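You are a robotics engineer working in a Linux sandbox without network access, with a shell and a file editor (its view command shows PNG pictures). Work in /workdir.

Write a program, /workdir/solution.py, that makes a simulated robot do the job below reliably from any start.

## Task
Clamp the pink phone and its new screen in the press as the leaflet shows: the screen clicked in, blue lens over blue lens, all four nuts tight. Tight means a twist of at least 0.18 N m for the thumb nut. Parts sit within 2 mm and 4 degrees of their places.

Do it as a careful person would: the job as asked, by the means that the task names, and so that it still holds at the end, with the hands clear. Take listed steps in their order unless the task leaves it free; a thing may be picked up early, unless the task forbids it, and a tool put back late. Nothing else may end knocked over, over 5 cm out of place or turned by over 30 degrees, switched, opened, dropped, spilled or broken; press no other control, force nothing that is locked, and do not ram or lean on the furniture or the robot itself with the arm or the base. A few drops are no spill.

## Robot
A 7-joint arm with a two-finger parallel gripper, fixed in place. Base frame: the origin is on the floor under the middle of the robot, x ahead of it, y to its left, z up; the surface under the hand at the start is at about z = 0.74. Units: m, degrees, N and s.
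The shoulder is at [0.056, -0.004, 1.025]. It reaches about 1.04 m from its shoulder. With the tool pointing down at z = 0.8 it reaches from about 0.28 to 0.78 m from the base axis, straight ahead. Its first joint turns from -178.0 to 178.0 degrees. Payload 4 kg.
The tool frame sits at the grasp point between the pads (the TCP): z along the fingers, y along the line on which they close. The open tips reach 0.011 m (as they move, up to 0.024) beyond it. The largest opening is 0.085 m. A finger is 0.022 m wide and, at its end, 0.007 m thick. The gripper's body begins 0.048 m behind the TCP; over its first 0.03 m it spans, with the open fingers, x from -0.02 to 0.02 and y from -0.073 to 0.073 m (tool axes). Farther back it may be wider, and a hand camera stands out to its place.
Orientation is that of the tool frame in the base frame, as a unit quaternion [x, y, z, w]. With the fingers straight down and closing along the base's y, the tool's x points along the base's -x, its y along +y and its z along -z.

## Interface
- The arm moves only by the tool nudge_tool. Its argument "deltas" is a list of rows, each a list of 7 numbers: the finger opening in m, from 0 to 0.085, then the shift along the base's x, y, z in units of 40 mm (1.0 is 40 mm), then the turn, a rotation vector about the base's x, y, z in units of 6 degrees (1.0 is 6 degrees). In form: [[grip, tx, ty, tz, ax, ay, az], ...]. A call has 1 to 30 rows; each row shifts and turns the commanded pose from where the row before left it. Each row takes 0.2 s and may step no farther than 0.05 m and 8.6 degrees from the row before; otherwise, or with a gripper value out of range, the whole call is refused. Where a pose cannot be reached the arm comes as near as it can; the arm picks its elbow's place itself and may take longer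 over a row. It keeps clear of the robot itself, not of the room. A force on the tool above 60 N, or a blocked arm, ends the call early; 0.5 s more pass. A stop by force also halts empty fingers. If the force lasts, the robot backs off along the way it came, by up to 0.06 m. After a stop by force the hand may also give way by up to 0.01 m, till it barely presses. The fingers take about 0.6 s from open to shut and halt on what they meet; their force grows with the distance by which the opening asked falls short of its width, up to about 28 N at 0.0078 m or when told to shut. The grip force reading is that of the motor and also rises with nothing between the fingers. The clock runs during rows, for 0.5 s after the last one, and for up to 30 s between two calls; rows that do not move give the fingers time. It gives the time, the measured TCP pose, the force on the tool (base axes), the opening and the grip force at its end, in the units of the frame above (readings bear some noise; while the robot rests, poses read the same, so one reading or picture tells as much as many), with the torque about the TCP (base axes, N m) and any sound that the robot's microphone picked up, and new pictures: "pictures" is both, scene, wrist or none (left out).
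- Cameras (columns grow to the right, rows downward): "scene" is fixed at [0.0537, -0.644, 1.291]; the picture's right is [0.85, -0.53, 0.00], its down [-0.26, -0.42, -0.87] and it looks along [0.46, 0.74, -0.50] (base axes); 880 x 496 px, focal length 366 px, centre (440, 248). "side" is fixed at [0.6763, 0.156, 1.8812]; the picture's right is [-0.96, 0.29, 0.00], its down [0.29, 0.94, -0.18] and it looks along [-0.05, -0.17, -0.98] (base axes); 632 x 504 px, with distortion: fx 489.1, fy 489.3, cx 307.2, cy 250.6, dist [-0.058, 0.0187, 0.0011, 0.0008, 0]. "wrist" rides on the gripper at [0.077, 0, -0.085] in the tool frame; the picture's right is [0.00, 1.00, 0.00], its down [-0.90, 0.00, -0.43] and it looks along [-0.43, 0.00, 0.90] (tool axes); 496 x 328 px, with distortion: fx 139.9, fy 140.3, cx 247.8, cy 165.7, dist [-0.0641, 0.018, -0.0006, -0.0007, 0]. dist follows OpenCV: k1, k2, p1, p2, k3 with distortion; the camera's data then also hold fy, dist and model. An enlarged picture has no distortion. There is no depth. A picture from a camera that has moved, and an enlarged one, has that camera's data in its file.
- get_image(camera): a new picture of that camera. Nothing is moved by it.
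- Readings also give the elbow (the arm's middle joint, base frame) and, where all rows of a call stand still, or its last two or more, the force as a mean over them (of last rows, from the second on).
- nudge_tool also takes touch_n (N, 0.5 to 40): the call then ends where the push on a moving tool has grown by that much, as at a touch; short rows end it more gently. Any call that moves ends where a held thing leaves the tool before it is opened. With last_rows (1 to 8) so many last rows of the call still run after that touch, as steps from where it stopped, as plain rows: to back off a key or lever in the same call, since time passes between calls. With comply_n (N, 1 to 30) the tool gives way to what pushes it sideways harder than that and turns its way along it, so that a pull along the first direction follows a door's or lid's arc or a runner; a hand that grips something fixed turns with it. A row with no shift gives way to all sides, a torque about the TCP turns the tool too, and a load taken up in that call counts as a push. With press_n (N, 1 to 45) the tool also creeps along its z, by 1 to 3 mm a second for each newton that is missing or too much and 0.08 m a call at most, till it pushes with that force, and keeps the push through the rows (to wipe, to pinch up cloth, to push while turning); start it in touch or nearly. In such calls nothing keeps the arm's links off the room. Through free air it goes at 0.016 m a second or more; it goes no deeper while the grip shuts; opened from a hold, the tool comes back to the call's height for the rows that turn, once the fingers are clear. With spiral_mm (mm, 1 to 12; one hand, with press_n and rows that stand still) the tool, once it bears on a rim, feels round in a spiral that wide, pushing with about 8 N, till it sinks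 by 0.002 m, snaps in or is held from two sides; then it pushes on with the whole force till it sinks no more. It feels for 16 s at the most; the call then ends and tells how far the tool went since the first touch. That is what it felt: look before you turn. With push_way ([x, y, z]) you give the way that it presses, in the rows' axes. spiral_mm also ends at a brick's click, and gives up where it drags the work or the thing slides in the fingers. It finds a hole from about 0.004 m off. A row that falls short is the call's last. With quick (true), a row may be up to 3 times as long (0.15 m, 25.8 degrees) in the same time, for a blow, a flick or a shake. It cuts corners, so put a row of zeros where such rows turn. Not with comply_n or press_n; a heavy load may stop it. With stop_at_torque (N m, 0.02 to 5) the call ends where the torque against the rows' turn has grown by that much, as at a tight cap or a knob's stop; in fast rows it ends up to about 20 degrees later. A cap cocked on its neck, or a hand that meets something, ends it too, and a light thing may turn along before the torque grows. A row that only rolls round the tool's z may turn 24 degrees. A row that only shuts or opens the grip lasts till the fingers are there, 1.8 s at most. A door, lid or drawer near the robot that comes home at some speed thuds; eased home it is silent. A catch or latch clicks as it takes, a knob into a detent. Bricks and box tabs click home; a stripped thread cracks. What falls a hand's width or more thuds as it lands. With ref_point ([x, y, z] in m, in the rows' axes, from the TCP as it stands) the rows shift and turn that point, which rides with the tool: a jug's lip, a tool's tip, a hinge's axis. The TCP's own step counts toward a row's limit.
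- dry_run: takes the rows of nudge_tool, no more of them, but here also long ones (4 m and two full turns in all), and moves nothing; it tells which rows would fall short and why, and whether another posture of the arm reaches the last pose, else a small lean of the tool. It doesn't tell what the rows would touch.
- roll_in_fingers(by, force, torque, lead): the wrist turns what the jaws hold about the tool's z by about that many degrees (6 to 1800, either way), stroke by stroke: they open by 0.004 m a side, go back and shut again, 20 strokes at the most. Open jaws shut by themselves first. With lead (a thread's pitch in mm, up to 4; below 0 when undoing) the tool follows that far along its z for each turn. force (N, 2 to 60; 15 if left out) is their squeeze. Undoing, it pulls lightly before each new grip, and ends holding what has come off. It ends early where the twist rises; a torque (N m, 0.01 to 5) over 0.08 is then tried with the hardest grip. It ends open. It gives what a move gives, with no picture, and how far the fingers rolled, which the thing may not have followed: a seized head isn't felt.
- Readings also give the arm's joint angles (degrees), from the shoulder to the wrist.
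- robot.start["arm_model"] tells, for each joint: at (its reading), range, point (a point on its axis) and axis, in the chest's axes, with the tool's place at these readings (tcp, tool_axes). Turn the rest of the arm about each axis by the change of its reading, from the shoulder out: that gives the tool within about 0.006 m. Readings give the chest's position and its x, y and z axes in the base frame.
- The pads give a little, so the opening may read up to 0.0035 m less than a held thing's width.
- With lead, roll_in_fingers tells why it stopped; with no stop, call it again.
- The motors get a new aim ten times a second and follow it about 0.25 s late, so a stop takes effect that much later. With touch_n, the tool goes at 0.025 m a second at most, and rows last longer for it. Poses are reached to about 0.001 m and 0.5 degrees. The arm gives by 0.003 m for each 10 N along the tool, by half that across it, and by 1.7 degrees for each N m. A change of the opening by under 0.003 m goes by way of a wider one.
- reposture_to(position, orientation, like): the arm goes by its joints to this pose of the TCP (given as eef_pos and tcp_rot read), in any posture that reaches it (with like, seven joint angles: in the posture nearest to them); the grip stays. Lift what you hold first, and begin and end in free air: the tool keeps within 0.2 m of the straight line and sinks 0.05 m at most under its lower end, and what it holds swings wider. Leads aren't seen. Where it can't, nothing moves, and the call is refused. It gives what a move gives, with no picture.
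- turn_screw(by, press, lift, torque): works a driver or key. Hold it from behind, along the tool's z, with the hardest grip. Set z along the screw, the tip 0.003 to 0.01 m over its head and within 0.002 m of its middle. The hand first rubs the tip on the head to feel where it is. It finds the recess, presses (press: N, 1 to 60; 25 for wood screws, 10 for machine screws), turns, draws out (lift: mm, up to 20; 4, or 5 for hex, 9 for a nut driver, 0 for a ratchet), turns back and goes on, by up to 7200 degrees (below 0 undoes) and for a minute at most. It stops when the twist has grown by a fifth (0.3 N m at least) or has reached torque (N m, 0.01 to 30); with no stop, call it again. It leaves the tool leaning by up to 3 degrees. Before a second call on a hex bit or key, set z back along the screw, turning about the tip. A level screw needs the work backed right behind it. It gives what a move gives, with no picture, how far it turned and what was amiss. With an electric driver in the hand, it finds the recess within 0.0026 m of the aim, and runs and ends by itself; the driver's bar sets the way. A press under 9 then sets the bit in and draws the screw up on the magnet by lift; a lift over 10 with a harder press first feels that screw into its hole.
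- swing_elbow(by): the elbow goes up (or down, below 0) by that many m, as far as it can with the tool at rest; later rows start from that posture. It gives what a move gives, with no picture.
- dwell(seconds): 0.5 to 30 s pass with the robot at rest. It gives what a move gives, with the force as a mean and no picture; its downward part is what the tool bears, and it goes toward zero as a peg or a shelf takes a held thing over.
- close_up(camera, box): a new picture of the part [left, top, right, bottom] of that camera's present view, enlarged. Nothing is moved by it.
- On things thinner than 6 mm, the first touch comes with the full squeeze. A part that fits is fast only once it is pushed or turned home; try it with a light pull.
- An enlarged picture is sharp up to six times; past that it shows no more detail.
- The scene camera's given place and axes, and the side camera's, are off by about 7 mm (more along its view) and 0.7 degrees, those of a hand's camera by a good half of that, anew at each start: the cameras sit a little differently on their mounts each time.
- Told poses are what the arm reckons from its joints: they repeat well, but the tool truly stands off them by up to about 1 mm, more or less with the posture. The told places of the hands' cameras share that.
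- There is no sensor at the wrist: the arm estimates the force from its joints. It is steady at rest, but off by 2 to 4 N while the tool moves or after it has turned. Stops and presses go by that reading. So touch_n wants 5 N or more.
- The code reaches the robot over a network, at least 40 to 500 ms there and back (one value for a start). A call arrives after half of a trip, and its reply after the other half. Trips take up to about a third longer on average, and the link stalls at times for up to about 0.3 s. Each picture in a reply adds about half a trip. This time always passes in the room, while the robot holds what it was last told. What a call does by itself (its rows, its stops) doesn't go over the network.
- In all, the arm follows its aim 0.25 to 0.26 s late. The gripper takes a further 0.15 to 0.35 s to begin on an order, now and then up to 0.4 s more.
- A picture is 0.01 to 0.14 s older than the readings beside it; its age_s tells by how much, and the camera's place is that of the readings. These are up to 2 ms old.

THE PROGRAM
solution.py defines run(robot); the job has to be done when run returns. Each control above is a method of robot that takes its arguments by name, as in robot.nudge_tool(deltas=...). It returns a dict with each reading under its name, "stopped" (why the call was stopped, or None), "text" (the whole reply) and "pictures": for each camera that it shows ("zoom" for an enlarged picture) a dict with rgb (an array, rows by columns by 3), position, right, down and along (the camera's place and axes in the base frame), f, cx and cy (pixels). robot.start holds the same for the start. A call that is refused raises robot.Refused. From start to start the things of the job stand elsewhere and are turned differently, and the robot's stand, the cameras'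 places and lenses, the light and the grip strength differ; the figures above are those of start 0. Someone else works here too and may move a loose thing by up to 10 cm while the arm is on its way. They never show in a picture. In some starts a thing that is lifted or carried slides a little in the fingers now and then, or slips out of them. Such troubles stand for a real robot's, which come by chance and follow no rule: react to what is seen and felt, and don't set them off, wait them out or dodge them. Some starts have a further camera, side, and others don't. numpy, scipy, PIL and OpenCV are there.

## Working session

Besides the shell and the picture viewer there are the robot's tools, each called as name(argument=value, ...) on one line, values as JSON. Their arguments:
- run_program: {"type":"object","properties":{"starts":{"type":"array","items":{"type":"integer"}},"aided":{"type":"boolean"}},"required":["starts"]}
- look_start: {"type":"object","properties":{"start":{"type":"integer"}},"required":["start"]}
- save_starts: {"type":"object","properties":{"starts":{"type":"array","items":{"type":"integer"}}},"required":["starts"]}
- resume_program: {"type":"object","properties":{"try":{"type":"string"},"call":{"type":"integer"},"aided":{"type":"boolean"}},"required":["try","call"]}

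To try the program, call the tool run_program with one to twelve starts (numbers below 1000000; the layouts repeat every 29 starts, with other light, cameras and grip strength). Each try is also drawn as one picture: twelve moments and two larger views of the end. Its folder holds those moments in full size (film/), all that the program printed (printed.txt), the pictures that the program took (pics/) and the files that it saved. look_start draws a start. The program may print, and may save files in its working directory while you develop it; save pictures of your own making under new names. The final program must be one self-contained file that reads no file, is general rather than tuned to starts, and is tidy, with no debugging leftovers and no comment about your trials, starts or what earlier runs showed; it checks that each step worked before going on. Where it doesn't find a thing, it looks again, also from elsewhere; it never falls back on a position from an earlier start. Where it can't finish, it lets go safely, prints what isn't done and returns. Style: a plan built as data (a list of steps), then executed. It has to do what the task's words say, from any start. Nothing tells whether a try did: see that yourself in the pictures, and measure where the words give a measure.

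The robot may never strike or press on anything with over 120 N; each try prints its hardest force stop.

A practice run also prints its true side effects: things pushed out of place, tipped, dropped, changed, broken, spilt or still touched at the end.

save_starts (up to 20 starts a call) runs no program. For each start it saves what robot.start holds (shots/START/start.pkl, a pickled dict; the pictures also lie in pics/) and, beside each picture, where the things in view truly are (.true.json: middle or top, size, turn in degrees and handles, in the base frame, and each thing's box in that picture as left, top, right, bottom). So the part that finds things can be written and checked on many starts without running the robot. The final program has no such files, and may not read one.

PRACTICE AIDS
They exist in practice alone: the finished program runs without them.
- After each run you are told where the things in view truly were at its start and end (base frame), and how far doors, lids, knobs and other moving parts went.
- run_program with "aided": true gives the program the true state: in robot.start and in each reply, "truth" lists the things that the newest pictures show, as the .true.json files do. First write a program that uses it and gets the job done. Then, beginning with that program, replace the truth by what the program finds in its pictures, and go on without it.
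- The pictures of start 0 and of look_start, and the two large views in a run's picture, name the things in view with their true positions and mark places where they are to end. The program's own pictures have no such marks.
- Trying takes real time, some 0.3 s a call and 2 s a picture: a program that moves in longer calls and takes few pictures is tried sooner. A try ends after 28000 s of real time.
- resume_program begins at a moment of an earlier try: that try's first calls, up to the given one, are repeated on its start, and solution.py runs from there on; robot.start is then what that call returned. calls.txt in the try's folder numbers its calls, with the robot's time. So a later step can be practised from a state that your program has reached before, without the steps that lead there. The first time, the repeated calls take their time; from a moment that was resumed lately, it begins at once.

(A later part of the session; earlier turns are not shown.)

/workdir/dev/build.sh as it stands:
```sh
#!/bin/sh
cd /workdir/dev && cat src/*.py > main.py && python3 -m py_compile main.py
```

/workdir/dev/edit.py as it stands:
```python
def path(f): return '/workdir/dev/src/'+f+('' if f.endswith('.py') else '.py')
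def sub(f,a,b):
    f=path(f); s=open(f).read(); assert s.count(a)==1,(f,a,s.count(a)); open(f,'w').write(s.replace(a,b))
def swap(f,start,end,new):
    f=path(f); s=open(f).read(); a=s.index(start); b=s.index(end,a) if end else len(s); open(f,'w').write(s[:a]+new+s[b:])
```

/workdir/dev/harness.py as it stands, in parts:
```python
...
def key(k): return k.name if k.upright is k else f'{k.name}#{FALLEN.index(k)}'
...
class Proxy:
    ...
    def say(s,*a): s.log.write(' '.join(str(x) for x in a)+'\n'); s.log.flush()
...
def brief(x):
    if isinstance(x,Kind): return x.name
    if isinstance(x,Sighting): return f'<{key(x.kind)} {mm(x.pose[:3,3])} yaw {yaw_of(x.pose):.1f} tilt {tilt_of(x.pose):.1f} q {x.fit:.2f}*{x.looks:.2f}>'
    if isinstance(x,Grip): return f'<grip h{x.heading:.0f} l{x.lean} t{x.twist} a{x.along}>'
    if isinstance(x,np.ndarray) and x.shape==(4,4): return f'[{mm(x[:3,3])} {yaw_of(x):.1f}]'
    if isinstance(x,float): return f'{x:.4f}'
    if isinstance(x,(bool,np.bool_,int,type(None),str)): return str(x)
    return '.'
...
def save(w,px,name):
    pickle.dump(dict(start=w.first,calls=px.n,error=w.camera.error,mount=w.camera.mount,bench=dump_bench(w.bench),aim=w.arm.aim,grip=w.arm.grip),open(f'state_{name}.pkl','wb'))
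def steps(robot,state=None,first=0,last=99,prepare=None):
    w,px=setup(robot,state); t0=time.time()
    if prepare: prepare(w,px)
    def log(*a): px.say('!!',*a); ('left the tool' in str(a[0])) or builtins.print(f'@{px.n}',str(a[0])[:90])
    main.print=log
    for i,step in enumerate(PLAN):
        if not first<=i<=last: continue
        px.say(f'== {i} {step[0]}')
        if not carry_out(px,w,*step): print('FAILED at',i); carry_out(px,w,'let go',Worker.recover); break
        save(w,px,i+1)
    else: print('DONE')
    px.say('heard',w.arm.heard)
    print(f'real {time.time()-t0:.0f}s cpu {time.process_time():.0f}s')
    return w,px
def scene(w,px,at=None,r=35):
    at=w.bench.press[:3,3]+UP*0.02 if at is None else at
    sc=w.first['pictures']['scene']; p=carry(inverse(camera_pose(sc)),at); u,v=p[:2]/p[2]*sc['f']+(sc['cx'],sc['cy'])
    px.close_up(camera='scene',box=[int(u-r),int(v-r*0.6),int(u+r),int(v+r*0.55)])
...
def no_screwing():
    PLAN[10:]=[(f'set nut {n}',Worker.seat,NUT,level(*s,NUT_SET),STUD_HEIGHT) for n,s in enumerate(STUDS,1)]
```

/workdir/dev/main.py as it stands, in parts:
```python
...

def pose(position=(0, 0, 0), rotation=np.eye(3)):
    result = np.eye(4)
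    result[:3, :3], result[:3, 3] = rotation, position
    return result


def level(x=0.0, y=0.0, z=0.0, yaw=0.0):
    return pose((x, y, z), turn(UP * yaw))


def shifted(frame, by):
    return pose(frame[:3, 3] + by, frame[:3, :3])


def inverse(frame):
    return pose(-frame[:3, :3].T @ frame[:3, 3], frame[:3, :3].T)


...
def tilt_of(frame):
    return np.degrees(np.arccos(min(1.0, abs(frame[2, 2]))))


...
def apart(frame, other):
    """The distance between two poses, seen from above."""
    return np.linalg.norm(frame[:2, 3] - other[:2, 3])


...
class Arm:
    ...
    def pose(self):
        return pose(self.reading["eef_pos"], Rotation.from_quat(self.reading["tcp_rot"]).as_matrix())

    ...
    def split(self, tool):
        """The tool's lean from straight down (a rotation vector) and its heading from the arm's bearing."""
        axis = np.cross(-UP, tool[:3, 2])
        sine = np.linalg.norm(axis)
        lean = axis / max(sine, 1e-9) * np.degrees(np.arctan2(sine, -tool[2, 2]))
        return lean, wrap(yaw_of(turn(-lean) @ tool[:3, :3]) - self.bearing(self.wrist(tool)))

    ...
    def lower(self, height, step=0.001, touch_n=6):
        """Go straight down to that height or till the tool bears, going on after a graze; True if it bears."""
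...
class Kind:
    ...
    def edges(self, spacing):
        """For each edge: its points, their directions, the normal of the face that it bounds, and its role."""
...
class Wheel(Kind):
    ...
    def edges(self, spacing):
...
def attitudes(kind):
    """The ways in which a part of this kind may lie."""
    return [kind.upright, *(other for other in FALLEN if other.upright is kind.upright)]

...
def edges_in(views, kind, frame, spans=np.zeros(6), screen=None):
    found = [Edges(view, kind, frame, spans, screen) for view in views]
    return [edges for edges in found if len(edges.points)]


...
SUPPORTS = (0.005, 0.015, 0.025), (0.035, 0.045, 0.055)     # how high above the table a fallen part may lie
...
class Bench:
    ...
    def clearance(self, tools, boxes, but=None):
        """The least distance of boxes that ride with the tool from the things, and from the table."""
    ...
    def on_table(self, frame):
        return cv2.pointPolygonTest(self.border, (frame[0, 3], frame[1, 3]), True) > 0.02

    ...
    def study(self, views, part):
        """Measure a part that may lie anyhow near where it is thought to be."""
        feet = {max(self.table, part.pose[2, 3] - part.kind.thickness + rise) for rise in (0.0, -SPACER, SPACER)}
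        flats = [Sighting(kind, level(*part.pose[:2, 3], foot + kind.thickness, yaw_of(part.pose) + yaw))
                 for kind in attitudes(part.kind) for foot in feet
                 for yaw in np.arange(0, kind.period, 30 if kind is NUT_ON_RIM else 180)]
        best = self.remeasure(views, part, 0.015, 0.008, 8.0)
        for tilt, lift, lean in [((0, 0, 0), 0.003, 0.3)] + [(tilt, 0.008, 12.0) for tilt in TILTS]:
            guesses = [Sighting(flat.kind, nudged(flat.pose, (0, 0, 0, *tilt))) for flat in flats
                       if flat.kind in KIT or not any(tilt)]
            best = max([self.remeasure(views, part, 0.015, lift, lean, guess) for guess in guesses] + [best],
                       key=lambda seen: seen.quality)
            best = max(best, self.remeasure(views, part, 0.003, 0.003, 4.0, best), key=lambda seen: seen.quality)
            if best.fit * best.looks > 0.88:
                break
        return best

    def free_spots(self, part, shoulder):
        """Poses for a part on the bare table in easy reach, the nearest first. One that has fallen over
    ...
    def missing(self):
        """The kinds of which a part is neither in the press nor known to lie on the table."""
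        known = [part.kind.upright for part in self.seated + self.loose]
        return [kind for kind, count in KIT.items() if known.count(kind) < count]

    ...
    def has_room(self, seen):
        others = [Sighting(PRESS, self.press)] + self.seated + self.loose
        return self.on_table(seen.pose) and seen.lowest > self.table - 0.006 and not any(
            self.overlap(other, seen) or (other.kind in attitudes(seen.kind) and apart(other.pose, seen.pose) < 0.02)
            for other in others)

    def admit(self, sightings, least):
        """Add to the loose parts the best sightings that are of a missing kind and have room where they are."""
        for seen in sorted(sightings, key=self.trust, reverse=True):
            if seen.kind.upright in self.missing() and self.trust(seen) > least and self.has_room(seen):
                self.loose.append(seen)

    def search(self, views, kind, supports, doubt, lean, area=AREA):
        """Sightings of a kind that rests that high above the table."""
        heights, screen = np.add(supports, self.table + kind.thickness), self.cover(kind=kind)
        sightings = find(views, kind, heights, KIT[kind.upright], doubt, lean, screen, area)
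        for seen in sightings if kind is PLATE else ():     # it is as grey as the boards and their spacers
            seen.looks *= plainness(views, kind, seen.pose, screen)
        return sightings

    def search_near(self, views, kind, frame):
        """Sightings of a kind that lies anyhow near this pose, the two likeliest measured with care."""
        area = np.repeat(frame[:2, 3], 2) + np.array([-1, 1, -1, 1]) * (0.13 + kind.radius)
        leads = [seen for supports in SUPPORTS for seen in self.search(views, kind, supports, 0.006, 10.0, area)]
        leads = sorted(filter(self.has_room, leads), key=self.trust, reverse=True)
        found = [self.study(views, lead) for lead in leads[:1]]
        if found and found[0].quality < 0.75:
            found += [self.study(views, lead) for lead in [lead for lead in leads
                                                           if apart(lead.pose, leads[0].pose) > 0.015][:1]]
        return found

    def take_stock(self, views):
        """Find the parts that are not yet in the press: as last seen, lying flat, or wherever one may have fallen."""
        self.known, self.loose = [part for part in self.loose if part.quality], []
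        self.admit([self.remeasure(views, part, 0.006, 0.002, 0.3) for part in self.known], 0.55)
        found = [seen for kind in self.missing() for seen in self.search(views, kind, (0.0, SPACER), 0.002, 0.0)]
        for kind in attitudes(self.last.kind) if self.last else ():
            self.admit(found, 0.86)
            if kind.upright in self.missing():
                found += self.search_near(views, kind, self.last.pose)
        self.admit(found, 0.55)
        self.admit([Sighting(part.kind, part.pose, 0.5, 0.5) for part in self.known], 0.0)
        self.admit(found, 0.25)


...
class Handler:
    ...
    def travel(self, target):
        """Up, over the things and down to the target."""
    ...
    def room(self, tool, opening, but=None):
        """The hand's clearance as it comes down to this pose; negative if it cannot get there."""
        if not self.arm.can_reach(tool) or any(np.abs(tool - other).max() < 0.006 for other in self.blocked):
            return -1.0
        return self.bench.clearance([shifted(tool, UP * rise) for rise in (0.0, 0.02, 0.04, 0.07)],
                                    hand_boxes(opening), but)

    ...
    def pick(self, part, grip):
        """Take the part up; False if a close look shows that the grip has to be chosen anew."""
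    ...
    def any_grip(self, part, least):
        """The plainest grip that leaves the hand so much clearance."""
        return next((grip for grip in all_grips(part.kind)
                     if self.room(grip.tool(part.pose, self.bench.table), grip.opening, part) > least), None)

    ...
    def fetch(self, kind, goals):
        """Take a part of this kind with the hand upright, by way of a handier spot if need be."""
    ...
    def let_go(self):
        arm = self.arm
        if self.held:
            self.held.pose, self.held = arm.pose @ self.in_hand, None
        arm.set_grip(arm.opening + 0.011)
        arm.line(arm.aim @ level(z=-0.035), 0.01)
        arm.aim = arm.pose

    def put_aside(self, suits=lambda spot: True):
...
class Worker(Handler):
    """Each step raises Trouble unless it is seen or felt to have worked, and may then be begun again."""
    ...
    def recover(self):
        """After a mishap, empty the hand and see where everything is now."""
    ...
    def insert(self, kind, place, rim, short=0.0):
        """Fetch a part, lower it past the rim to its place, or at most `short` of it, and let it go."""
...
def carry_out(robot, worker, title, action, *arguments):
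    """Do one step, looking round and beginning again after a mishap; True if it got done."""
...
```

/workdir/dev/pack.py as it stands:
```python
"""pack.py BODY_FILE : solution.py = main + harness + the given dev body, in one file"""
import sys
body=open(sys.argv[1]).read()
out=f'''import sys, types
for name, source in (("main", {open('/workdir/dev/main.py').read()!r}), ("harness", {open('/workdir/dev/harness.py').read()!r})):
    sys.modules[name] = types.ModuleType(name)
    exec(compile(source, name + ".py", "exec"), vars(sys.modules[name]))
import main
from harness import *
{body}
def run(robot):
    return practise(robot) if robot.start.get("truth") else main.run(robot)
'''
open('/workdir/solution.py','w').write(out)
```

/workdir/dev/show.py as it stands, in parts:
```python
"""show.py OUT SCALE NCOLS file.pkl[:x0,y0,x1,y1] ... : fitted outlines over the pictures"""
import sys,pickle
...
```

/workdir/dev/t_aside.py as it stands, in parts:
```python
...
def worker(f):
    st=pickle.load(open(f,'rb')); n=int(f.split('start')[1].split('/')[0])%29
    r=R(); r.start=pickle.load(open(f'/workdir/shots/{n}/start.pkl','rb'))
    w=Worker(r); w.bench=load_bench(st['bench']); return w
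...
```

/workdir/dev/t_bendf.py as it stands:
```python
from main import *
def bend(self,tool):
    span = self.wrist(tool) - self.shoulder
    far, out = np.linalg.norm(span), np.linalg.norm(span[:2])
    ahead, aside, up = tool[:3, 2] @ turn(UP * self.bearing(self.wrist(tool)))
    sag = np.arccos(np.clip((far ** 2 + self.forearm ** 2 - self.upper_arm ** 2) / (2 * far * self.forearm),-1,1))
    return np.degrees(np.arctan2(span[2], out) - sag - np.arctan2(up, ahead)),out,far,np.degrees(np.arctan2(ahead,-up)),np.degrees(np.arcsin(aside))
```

```bash
cd /workdir/dev; export OMP_NUM_THREADS=1; cat > body_s.py <<'E'
def nearest(w,kind):
    return min((p for p in w.bench.loose if p.kind is kind),key=lambda p:np.linalg.norm(p.pose[:2,3]-w.arm.shoulder[:2]))
def mess_roll(w,px,kind,roll,lean):
    part=nearest(w,kind); keep=kind.rolls,kind.lean,kind.grips
    kind.rolls,kind.lean=roll,lean
    kind.grips=tuple(g for g in kind.grips if g[0]%180==90)
    try:
        for _ in range(3):
            g=w.any_grip(part,0.003)
            if w.pick(part,g): break
        w.put_aside(); part.fit=0.0
    finally: kind.rolls,kind.lean,kind.grips=keep
    w.recover()
def mess_beside(w,px,kind,rng):
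    b=w.bench; hw=kind.outline[:,1].max(); spots=[]
    for g in (rng.uniform(0.002,0.005),):
        for s in (-1,1):
            spots+=[level(s*(0.113+hw+g),rng.uniform(-0.02,0.02),kind.thickness+0.003,90+y) for y in (0,180)]
        spots+=[level(rng.uniform(-0.04,0.04),-(0.062+hw+g),kind.thickness+0.003,y) for y in (0,180)]
    rng.shuffle(spots)
    spots=[b.press@s for s in spots]
    part=nearest(w,kind)
    spots=[s for s in spots if b.clearance([shifted(s,-UP*0.017)],kind.boxes,part)>0.001 and b.on_table(s)] 
    goal=w.fetch(kind,spots[:1]+[spots[0]@level(yaw=180)])
    tool=goal@inverse(w.in_hand)
    w.travel(shifted(tool,UP*0.03)); w.arm.lower(tool[2,3],0.003); w.let_go(); w.recover()
def practise(robot):
    no_screwing()
    w,px=steps(robot,last=0)
    rng=np.random.default_rng(int(abs(px.start['pictures']['scene']['position'][0])*1e6))
    def go(*idx):
        for i in idx:
            px.say(f'== {i} {PLAN[i][0]}')
            if not carry_out(px,w,*PLAN[i]): print('FAILED at',i); carry_out(px,w,'let go',Worker.recover); return False
            save(w,px,i+1)
        return True
    def mess(name,f,*a):
        px.say('== mess',name)
        try: f(w,px,*a)
        except Exception as e:
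            px.say('!! mess failed',traceback.format_exc()); print('mess',name,'failed',str(e)[:60]); carry_out(px,w,'rec',Worker.recover)
        print(name,[key(p.kind) for p in w.bench.loose if p.kind in FALLEN])
    def biased(w,px):
        lu=Worker.line_up; bias=level(rng.choice([-1,1])*rng.uniform(0.0011,0.0018))
        def line_up(self,place,rise):
            return lu(self,bias@place if self.held.kind is PLATE else place,rise)
        Worker.line_up=line_up
    mess('stop',mess_roll,STOP,(85.0,-85.0)[::rng.choice([-1,1])],-35)
    if not go(1,2,3,4,5,6): return
    mess('plate',mess_beside,PLATE,rng); biased(w,px)
    if not go(7): return
    mess('bar',mess_beside,BAR,rng)
    if not go(8,9): return
    mess('nut',mess_roll,NUT,(88.0,-88.0),-35)
    if rng.random()<0.6 and any(p.kind is NUT_ON_RIM for p in w.bench.loose): mess('nut2',mess_roll,NUT_ON_RIM,(80.0,),-30)
    if go(10,11,12,13): print('ALL DONE')
    scene(w,px,r=45)
E
cat > t_roll.py <<'E'
from show import *
from t_aside import worker
import time,glob
for f in sorted(glob.glob('/workdir/runs/027_start*/state_1.pkl'))[:6]:
    w=worker(f); b=w.bench; out=[]
    for K in (STOP_ON_EARS,STOP_ON_BACK,NUT_ON_HEAD,NUT_ON_RIM):
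      for yaw in (0,70,180,250):
        p=next(p for p in b.loose if p.kind.upright is K.upright); keep=p.kind,p.pose
        spot=next(b.free_spots(p,w.arm.shoulder))
        p.kind,p.pose=K,level(*spot[:2,3],b.table+K.thickness,yaw); t=time.process_time()
        g=w.any_grip(p,0.003)
        if g:
            hold=inverse(p.pose)@g.tool(p.pose,b.table)
            for k,s in enumerate(b.free_spots(p,w.arm.shoulder)):
                if w.room(s@hold,g.width+0.01,p)>0.003: out.append(f'{key(K)[-2:]}y{yaw} {brief(g)} #{k} tilt {tilt_of(s):.0f} hand {tilt_of(s@hold):.0f} {time.process_time()-t:.0f}s'); break
                if k>3000: out.append(f'{key(K)[-2:]}y{yaw} {brief(g)} NOSPOT'); break
        else: out.append(f'{key(K)} y{yaw} NOGRIP')
        p.kind,p.pose=keep
    print(f.split('/')[3]); print('   '+'\n   '.join(' | '.join(out[i:i+4]) for i in range(0,len(out),4)),flush=True)
E
python3 t_roll.py
```

```text
027_start67
   #0y0 <grip h-90 l-30 t0 a0.0> #9 tilt 75 hand 45 0s | #0y70 <grip h90 l-30 t0 a0.0> #2 tilt 75 hand 45 0s | #0y180 <grip h90 l-30 t0 a0.0> #8 tilt 75 hand 45 0s | #0y250 <grip h-90 l-30 t0 a0.0> #3 tilt 75 hand 45 0s
   #1y0 <grip h-90 l-30 t0 a0.0> #9 tilt 75 hand 45 0s | #1y70 <grip h90 l-30 t0 a0.0> #2 tilt 75 hand 45 0s | #1y180 <grip h90 l-30 t0 a0.0> #8 tilt 75 hand 45 0s | #1y250 <grip h-90 l-30 t0 a0.0> #3 tilt 75 hand 45 0s
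   #3y0 <grip h0 l-30 t0 a0.0> NOSPOT | #3y70 <grip h0 l-30 t0 a0.0> NOSPOT | #3y180 <grip h180 l-30 t0 a0.0> NOSPOT | #3y250 <grip h0 l-30 t0 a0.0> NOSPOT
   #4y0 <grip h-90 l-24 t0 a0.0> #2 tilt 75 hand 51 0s | #4y70 <grip h-90 l-15 t0 a0.0> #75 tilt 75 hand 60 0s | #4y180 <grip h90 l-24 t0 a0.0> NOSPOT | #4y250 <grip h90 l-15 t0 a0.0> NOSPOT
027_start68
   #0y0 <grip h90 l-30 t0 a0.0> #2 tilt 75 hand 45 0s | #0y70 <grip h0 l-30 t0 a0.0> NOSPOT | #0y180 <grip h90 l-30 t0 a0.0> #0 tilt 75 hand 45 0s | #0y250 <grip h0 l-30 t0 a0.0> NOSPOT
   #1y0 <grip h90 l-30 t0 a0.0> #2 tilt 75 hand 45 0s | #1y70 <grip h0 l-30 t0 a0.0> NOSPOT | #1y180 <grip h90 l-30 t0 a0.0> #0 tilt 75 hand 45 0s | #1y250 <grip h0 l-30 t0 a0.0> NOSPOT
   #3y0 <grip h90 l-30 t0 a0.0> #0 tilt 80 hand 50 0s | #3y70 <grip h0 l-30 t0 a0.0> NOSPOT | #3y180 <grip h90 l-30 t0 a0.0> #8 tilt 80 hand 50 0s | #3y250 <grip h180 l-30 t0 a0.0> NOSPOT
   #4y0 <grip h-90 l-24 t0 a0.0> #4 tilt 75 hand 51 0s | #4y70 <grip h90 l-24 t0 a0.0> NOSPOT | #4y180 <grip h-90 l-24 t0 a0.0> #0 tilt 75 hand 51 0s | #4y250 <grip h-90 l-24 t0 a0.0> #73 tilt 75 hand 51 0s
027_start69
   #0y0 <grip h180 l-30 t0 a0.0> NOSPOT | #0y70 <grip h90 l-30 t0 a0.0> #2 tilt 75 hand 45 0s | #0y180 <grip h0 l-30 t0 a0.0> NOSPOT | #0y250 <grip h-90 l-30 t0 a0.0> #3 tilt 75 hand 45 0s
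   #1y0 <grip h180 l-30 t0 a0.0> NOSPOT | #1y70 <grip h90 l-30 t0 a0.0> #2 tilt 75 hand 45 0s | #1y180 <grip h0 l-30 t0 a0.0> NOSPOT | #1y250 <grip h-90 l-30 t0 a0.0> #3 tilt 75 hand 45 0s
   #3y0 <grip h90 l-30 t0 a0.0> #56 tilt 80 hand 50 0s | #3y70 <grip h0 l-30 t0 a0.0> NOSPOT | #3y180 <grip h90 l-30 t0 a0.0> #92 tilt 80 hand 50 0s | #3y250 <grip h0 l-30 t0 a0.0> NOSPOT
   #4y0 <grip h-90 l-24 t0 a0.0> #123 tilt 75 hand 51 0s | #4y70 <grip h90 l-21 t0 a0.0> NOSPOT | #4y180 <grip h-90 l-24 t0 a0.0> #14 tilt 75 hand 51 0s | #4y250 <grip h-90 l-21 t0 a0.0> #104 tilt 75 hand 54 0s
027_start70
   #0y0 <grip h-90 l-30 t0 a0.0> #9 tilt 75 hand 45 0s | #0y70 <grip h90 l-30 t0 a0.0> #2 tilt 75 hand 45 0s | #0y180 <grip h90 l-30 t0 a0.0> #8 tilt 75 hand 45 0s | #0y250 <grip h90 l-30 t0 a0.0> #0 tilt 75 hand 45 0s
   #1y0 <grip h-90 l-30 t0 a0.0> #9 tilt 75 hand 45 0s | #1y70 <grip h90 l-30 t0 a0.0> #2 tilt 75 hand 45 0s | #1y180 <grip h90 l-30 t0 a0.0> #8 tilt 75 hand 45 0s | #1y250 <grip h90 l-30 t0 a0.0> #0 tilt 75 hand 45 0s
   #3y0 <grip h90 l-30 t0 a0.0> #224 tilt 80 hand 50 0s | #3y70 <grip h270 l-30 t0 a0.0> #3 tilt 80 hand 50 0s | #3y180 <grip h90 l-30 t0 a0.0> #484 tilt 80 hand 50 0s | #3y250 <grip h90 l-30 t0 a0.0> #2 tilt 80 hand 50 0s
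   #4y0 <grip h-90 l-24 t0 a0.0> #268 tilt 75 hand 51 0s | #4y70 <grip h-90 l-24 t0 a0.0> #1 tilt 75 hand 51 0s | #4y180 <grip h-90 l-24 t0 a0.0> #77 tilt 75 hand 51 0s | #4y250 <grip h90 l-24 t0 a0.0> NOSPOT
027_start71
   #0y0 <grip h-90 l-30 t0 a0.0> #9 tilt 75 hand 45 0s | #0y70 <grip h90 l-30 t0 a0.0> #2 tilt 75 hand 45 0s | #0y180 <grip h90 l-30 t0 a0.0> #8 tilt 75 hand 45 0s | #0y250 <grip h-90 l-30 t0 a0.0> #3 tilt 75 hand 45 0s
   #1y0 <grip h-90 l-30 t0 a0.0> #9 tilt 75 hand 45 0s | #1y70 <grip h90 l-30 t0 a0.0> #2 tilt 75 hand 45 0s | #1y180 <grip h90 l-30 t0 a0.0> #8 tilt 75 hand 45 0s | #1y250 <grip h-90 l-30 t0 a0.0> #3 tilt 75 hand 45 0s
   #3y0 <grip h90 l-30 t0 a0.0> #128 tilt 80 hand 50 0s | #3y70 <grip h270 l-30 t0 a0.0> #3 tilt 80 hand 50 0s | #3y180 <grip h90 l-30 t0 a0.0> #270 tilt 80 hand 50 0s | #3y250 <grip h90 l-30 t0 a0.0> #2 tilt 80 hand 50 0s
   #4y0 <grip h-90 l-24 t0 a0.0> #86 tilt 75 hand 51 0s | #4y70 <grip h-90 l-24 t0 a0.0> #1 tilt 75 hand 51 0s | #4y180 <grip h-90 l-24 t0 a0.0> #120 tilt 75 hand 51 0s | #4y250 <grip h90 l-24 t0 a0.0> NOSPOT
027_start72
   #0y0 <grip h90 l-30 t0 a0.0> #2 tilt 75 hand 45 0s | #0y70 <grip h-90 l-30 t0 a0.0> #7 tilt 75 hand 45 0s | #0y180 <grip h90 l-30 t0 a0.0> #0 tilt 75 hand 45 0s | #0y250 <grip h90 l-30 t0 a0.0> #6 tilt 75 hand 45 0s
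   #1y0 <grip h90 l-30 t0 a0.0> #2 tilt 75 hand 45 0s | #1y70 <grip h-90 l-30 t0 a0.0> #7 tilt 75 hand 45 0s | #1y180 <grip h90 l-30 t0 a0.0> #0 tilt 75 hand 45 0s | #1y250 <grip h90 l-30 t0 a0.0> #6 tilt 75 hand 45 0s
   #3y0 <grip h0 l-18 t0 a0.0> NOSPOT | #3y70 <grip h90 l-27 t0 a0.0> #236 tilt 80 hand 53 0s | #3y180 <grip h180 l-18 t0 a0.0> NOSPOT | #3y250 <grip h270 l-27 t0 a0.0> #237 tilt 80 hand 53 0s
   thumb nut#4 y0 NOGRIP | #4y70 <grip h90 l-24 t0 a0.0> NOSPOT | thumb nut#4 y180 NOGRIP | #4y250 <grip h-90 l-24 t0 a0.0> #174 tilt 75 hand 51 0s
```

```bash
cd /workdir/dev; export OMP_NUM_THREADS=1; time timeout 570 python3 t_re.py '027_start68/stock[0-1]' '027_start91/stock[0-4]' '027_start92/stock[1-4]' '027_start7[01]/stock[1-3]' 2>&1 | cut -c1-260
```

```text
027_start68/stock1 113s miss [] end stop#1 e=[ 0.4 -0.3 -0.3] tilt 90/90 q=0.95*1.00
real	9m30.019s
user	0m0.379s
sys	0m0.100s
```

```bash
cd /workdir/dev; export OMP_NUM_THREADS=1; pkill -f t_re.py; python3 - <<'E'
from edit import *
sub('60_bench','''        """Measure a part that may lie anyhow near where it is thought to be."""
''','''        """Measure a part that may lie anyhow near where it is thought to be, in the views that show it largest."""
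        views = sorted((edges.view for edges in edges_in(views, part.kind, part.pose)),
                       key=lambda view: np.linalg.norm(view.eye - part.pose[:3, 3]) / view.focal)[:5]
''')
swap('60_bench','    def search_near(','    def take_stock(','''    def search_near(self, views, part):
        """Sightings of a part that lies anyhow near where it was, the likeliest places measured with care."""
        area = np.repeat(part.pose[:2, 3], 2) + np.array([-1, 1, -1, 1]) * (0.13 + part.kind.radius)
        leads = [seen for kind, supports in product(attitudes(part.kind), SUPPORTS)
                 for seen in self.search(views, kind, supports, 0.006, 10.0, area) if self.has_room(seen)]
        found = []
        while leads and len(found) < 3 and all(seen.fit * seen.looks < 0.78 for seen in found):
            best = max(leads, key=self.trust)
            found.append(self.study(views, best))
            leads = [lead for lead in leads if apart(lead.pose, best.pose) > 0.015]
        return found

''')
sub('60_bench','''        for kind in attitudes(self.last.kind) if self.last else ():
            self.admit(found, 0.86)
            if kind.upright in self.missing():
                found += self.search_near(views, kind, self.last.pose)
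''','''        if self.last:
            self.admit(found, 0.86)
            if self.last.kind.upright in self.missing():
                found += self.search_near(views, self.last)
''')
E
sh build.sh; (time python3 t_re.py '027_start68/stock[0-1]' '027_start91/stock[0-4]' '027_start92/stock[1-4]' '027_start7[01]/stock[1-3]') > /tmp/re1.log 2>&1 &
sleep 420; cut -c1-260 /tmp/re1.log
```

```text
027_start68/stock1 105s miss [] end stop#1 e=[ 0.4 -0.3 -0.3] tilt 90/90 q=0.95*1.00
027_start91/stock3 136s miss [] thumb nut#4 e=[0.2 0.3 0.8] tilt 90/90 q=0.84*1.00
027_start91/stock4 125s miss [] thumb nut#4 e=[0.1 0.5 0.5] tilt 88/90 q=0.87*1.00
ok 14 cpu mean/max 18.642857142857142 51

real	5m23.672s
user	9m52.016s
sys	0m36.348s
```

```bash
cd /workdir/dev; python3 pack.py body_s.py; python3 -c "
import sys; sys.path.insert(0,'/workdir'); import solution; print('ok')"
```

```text
ok
```

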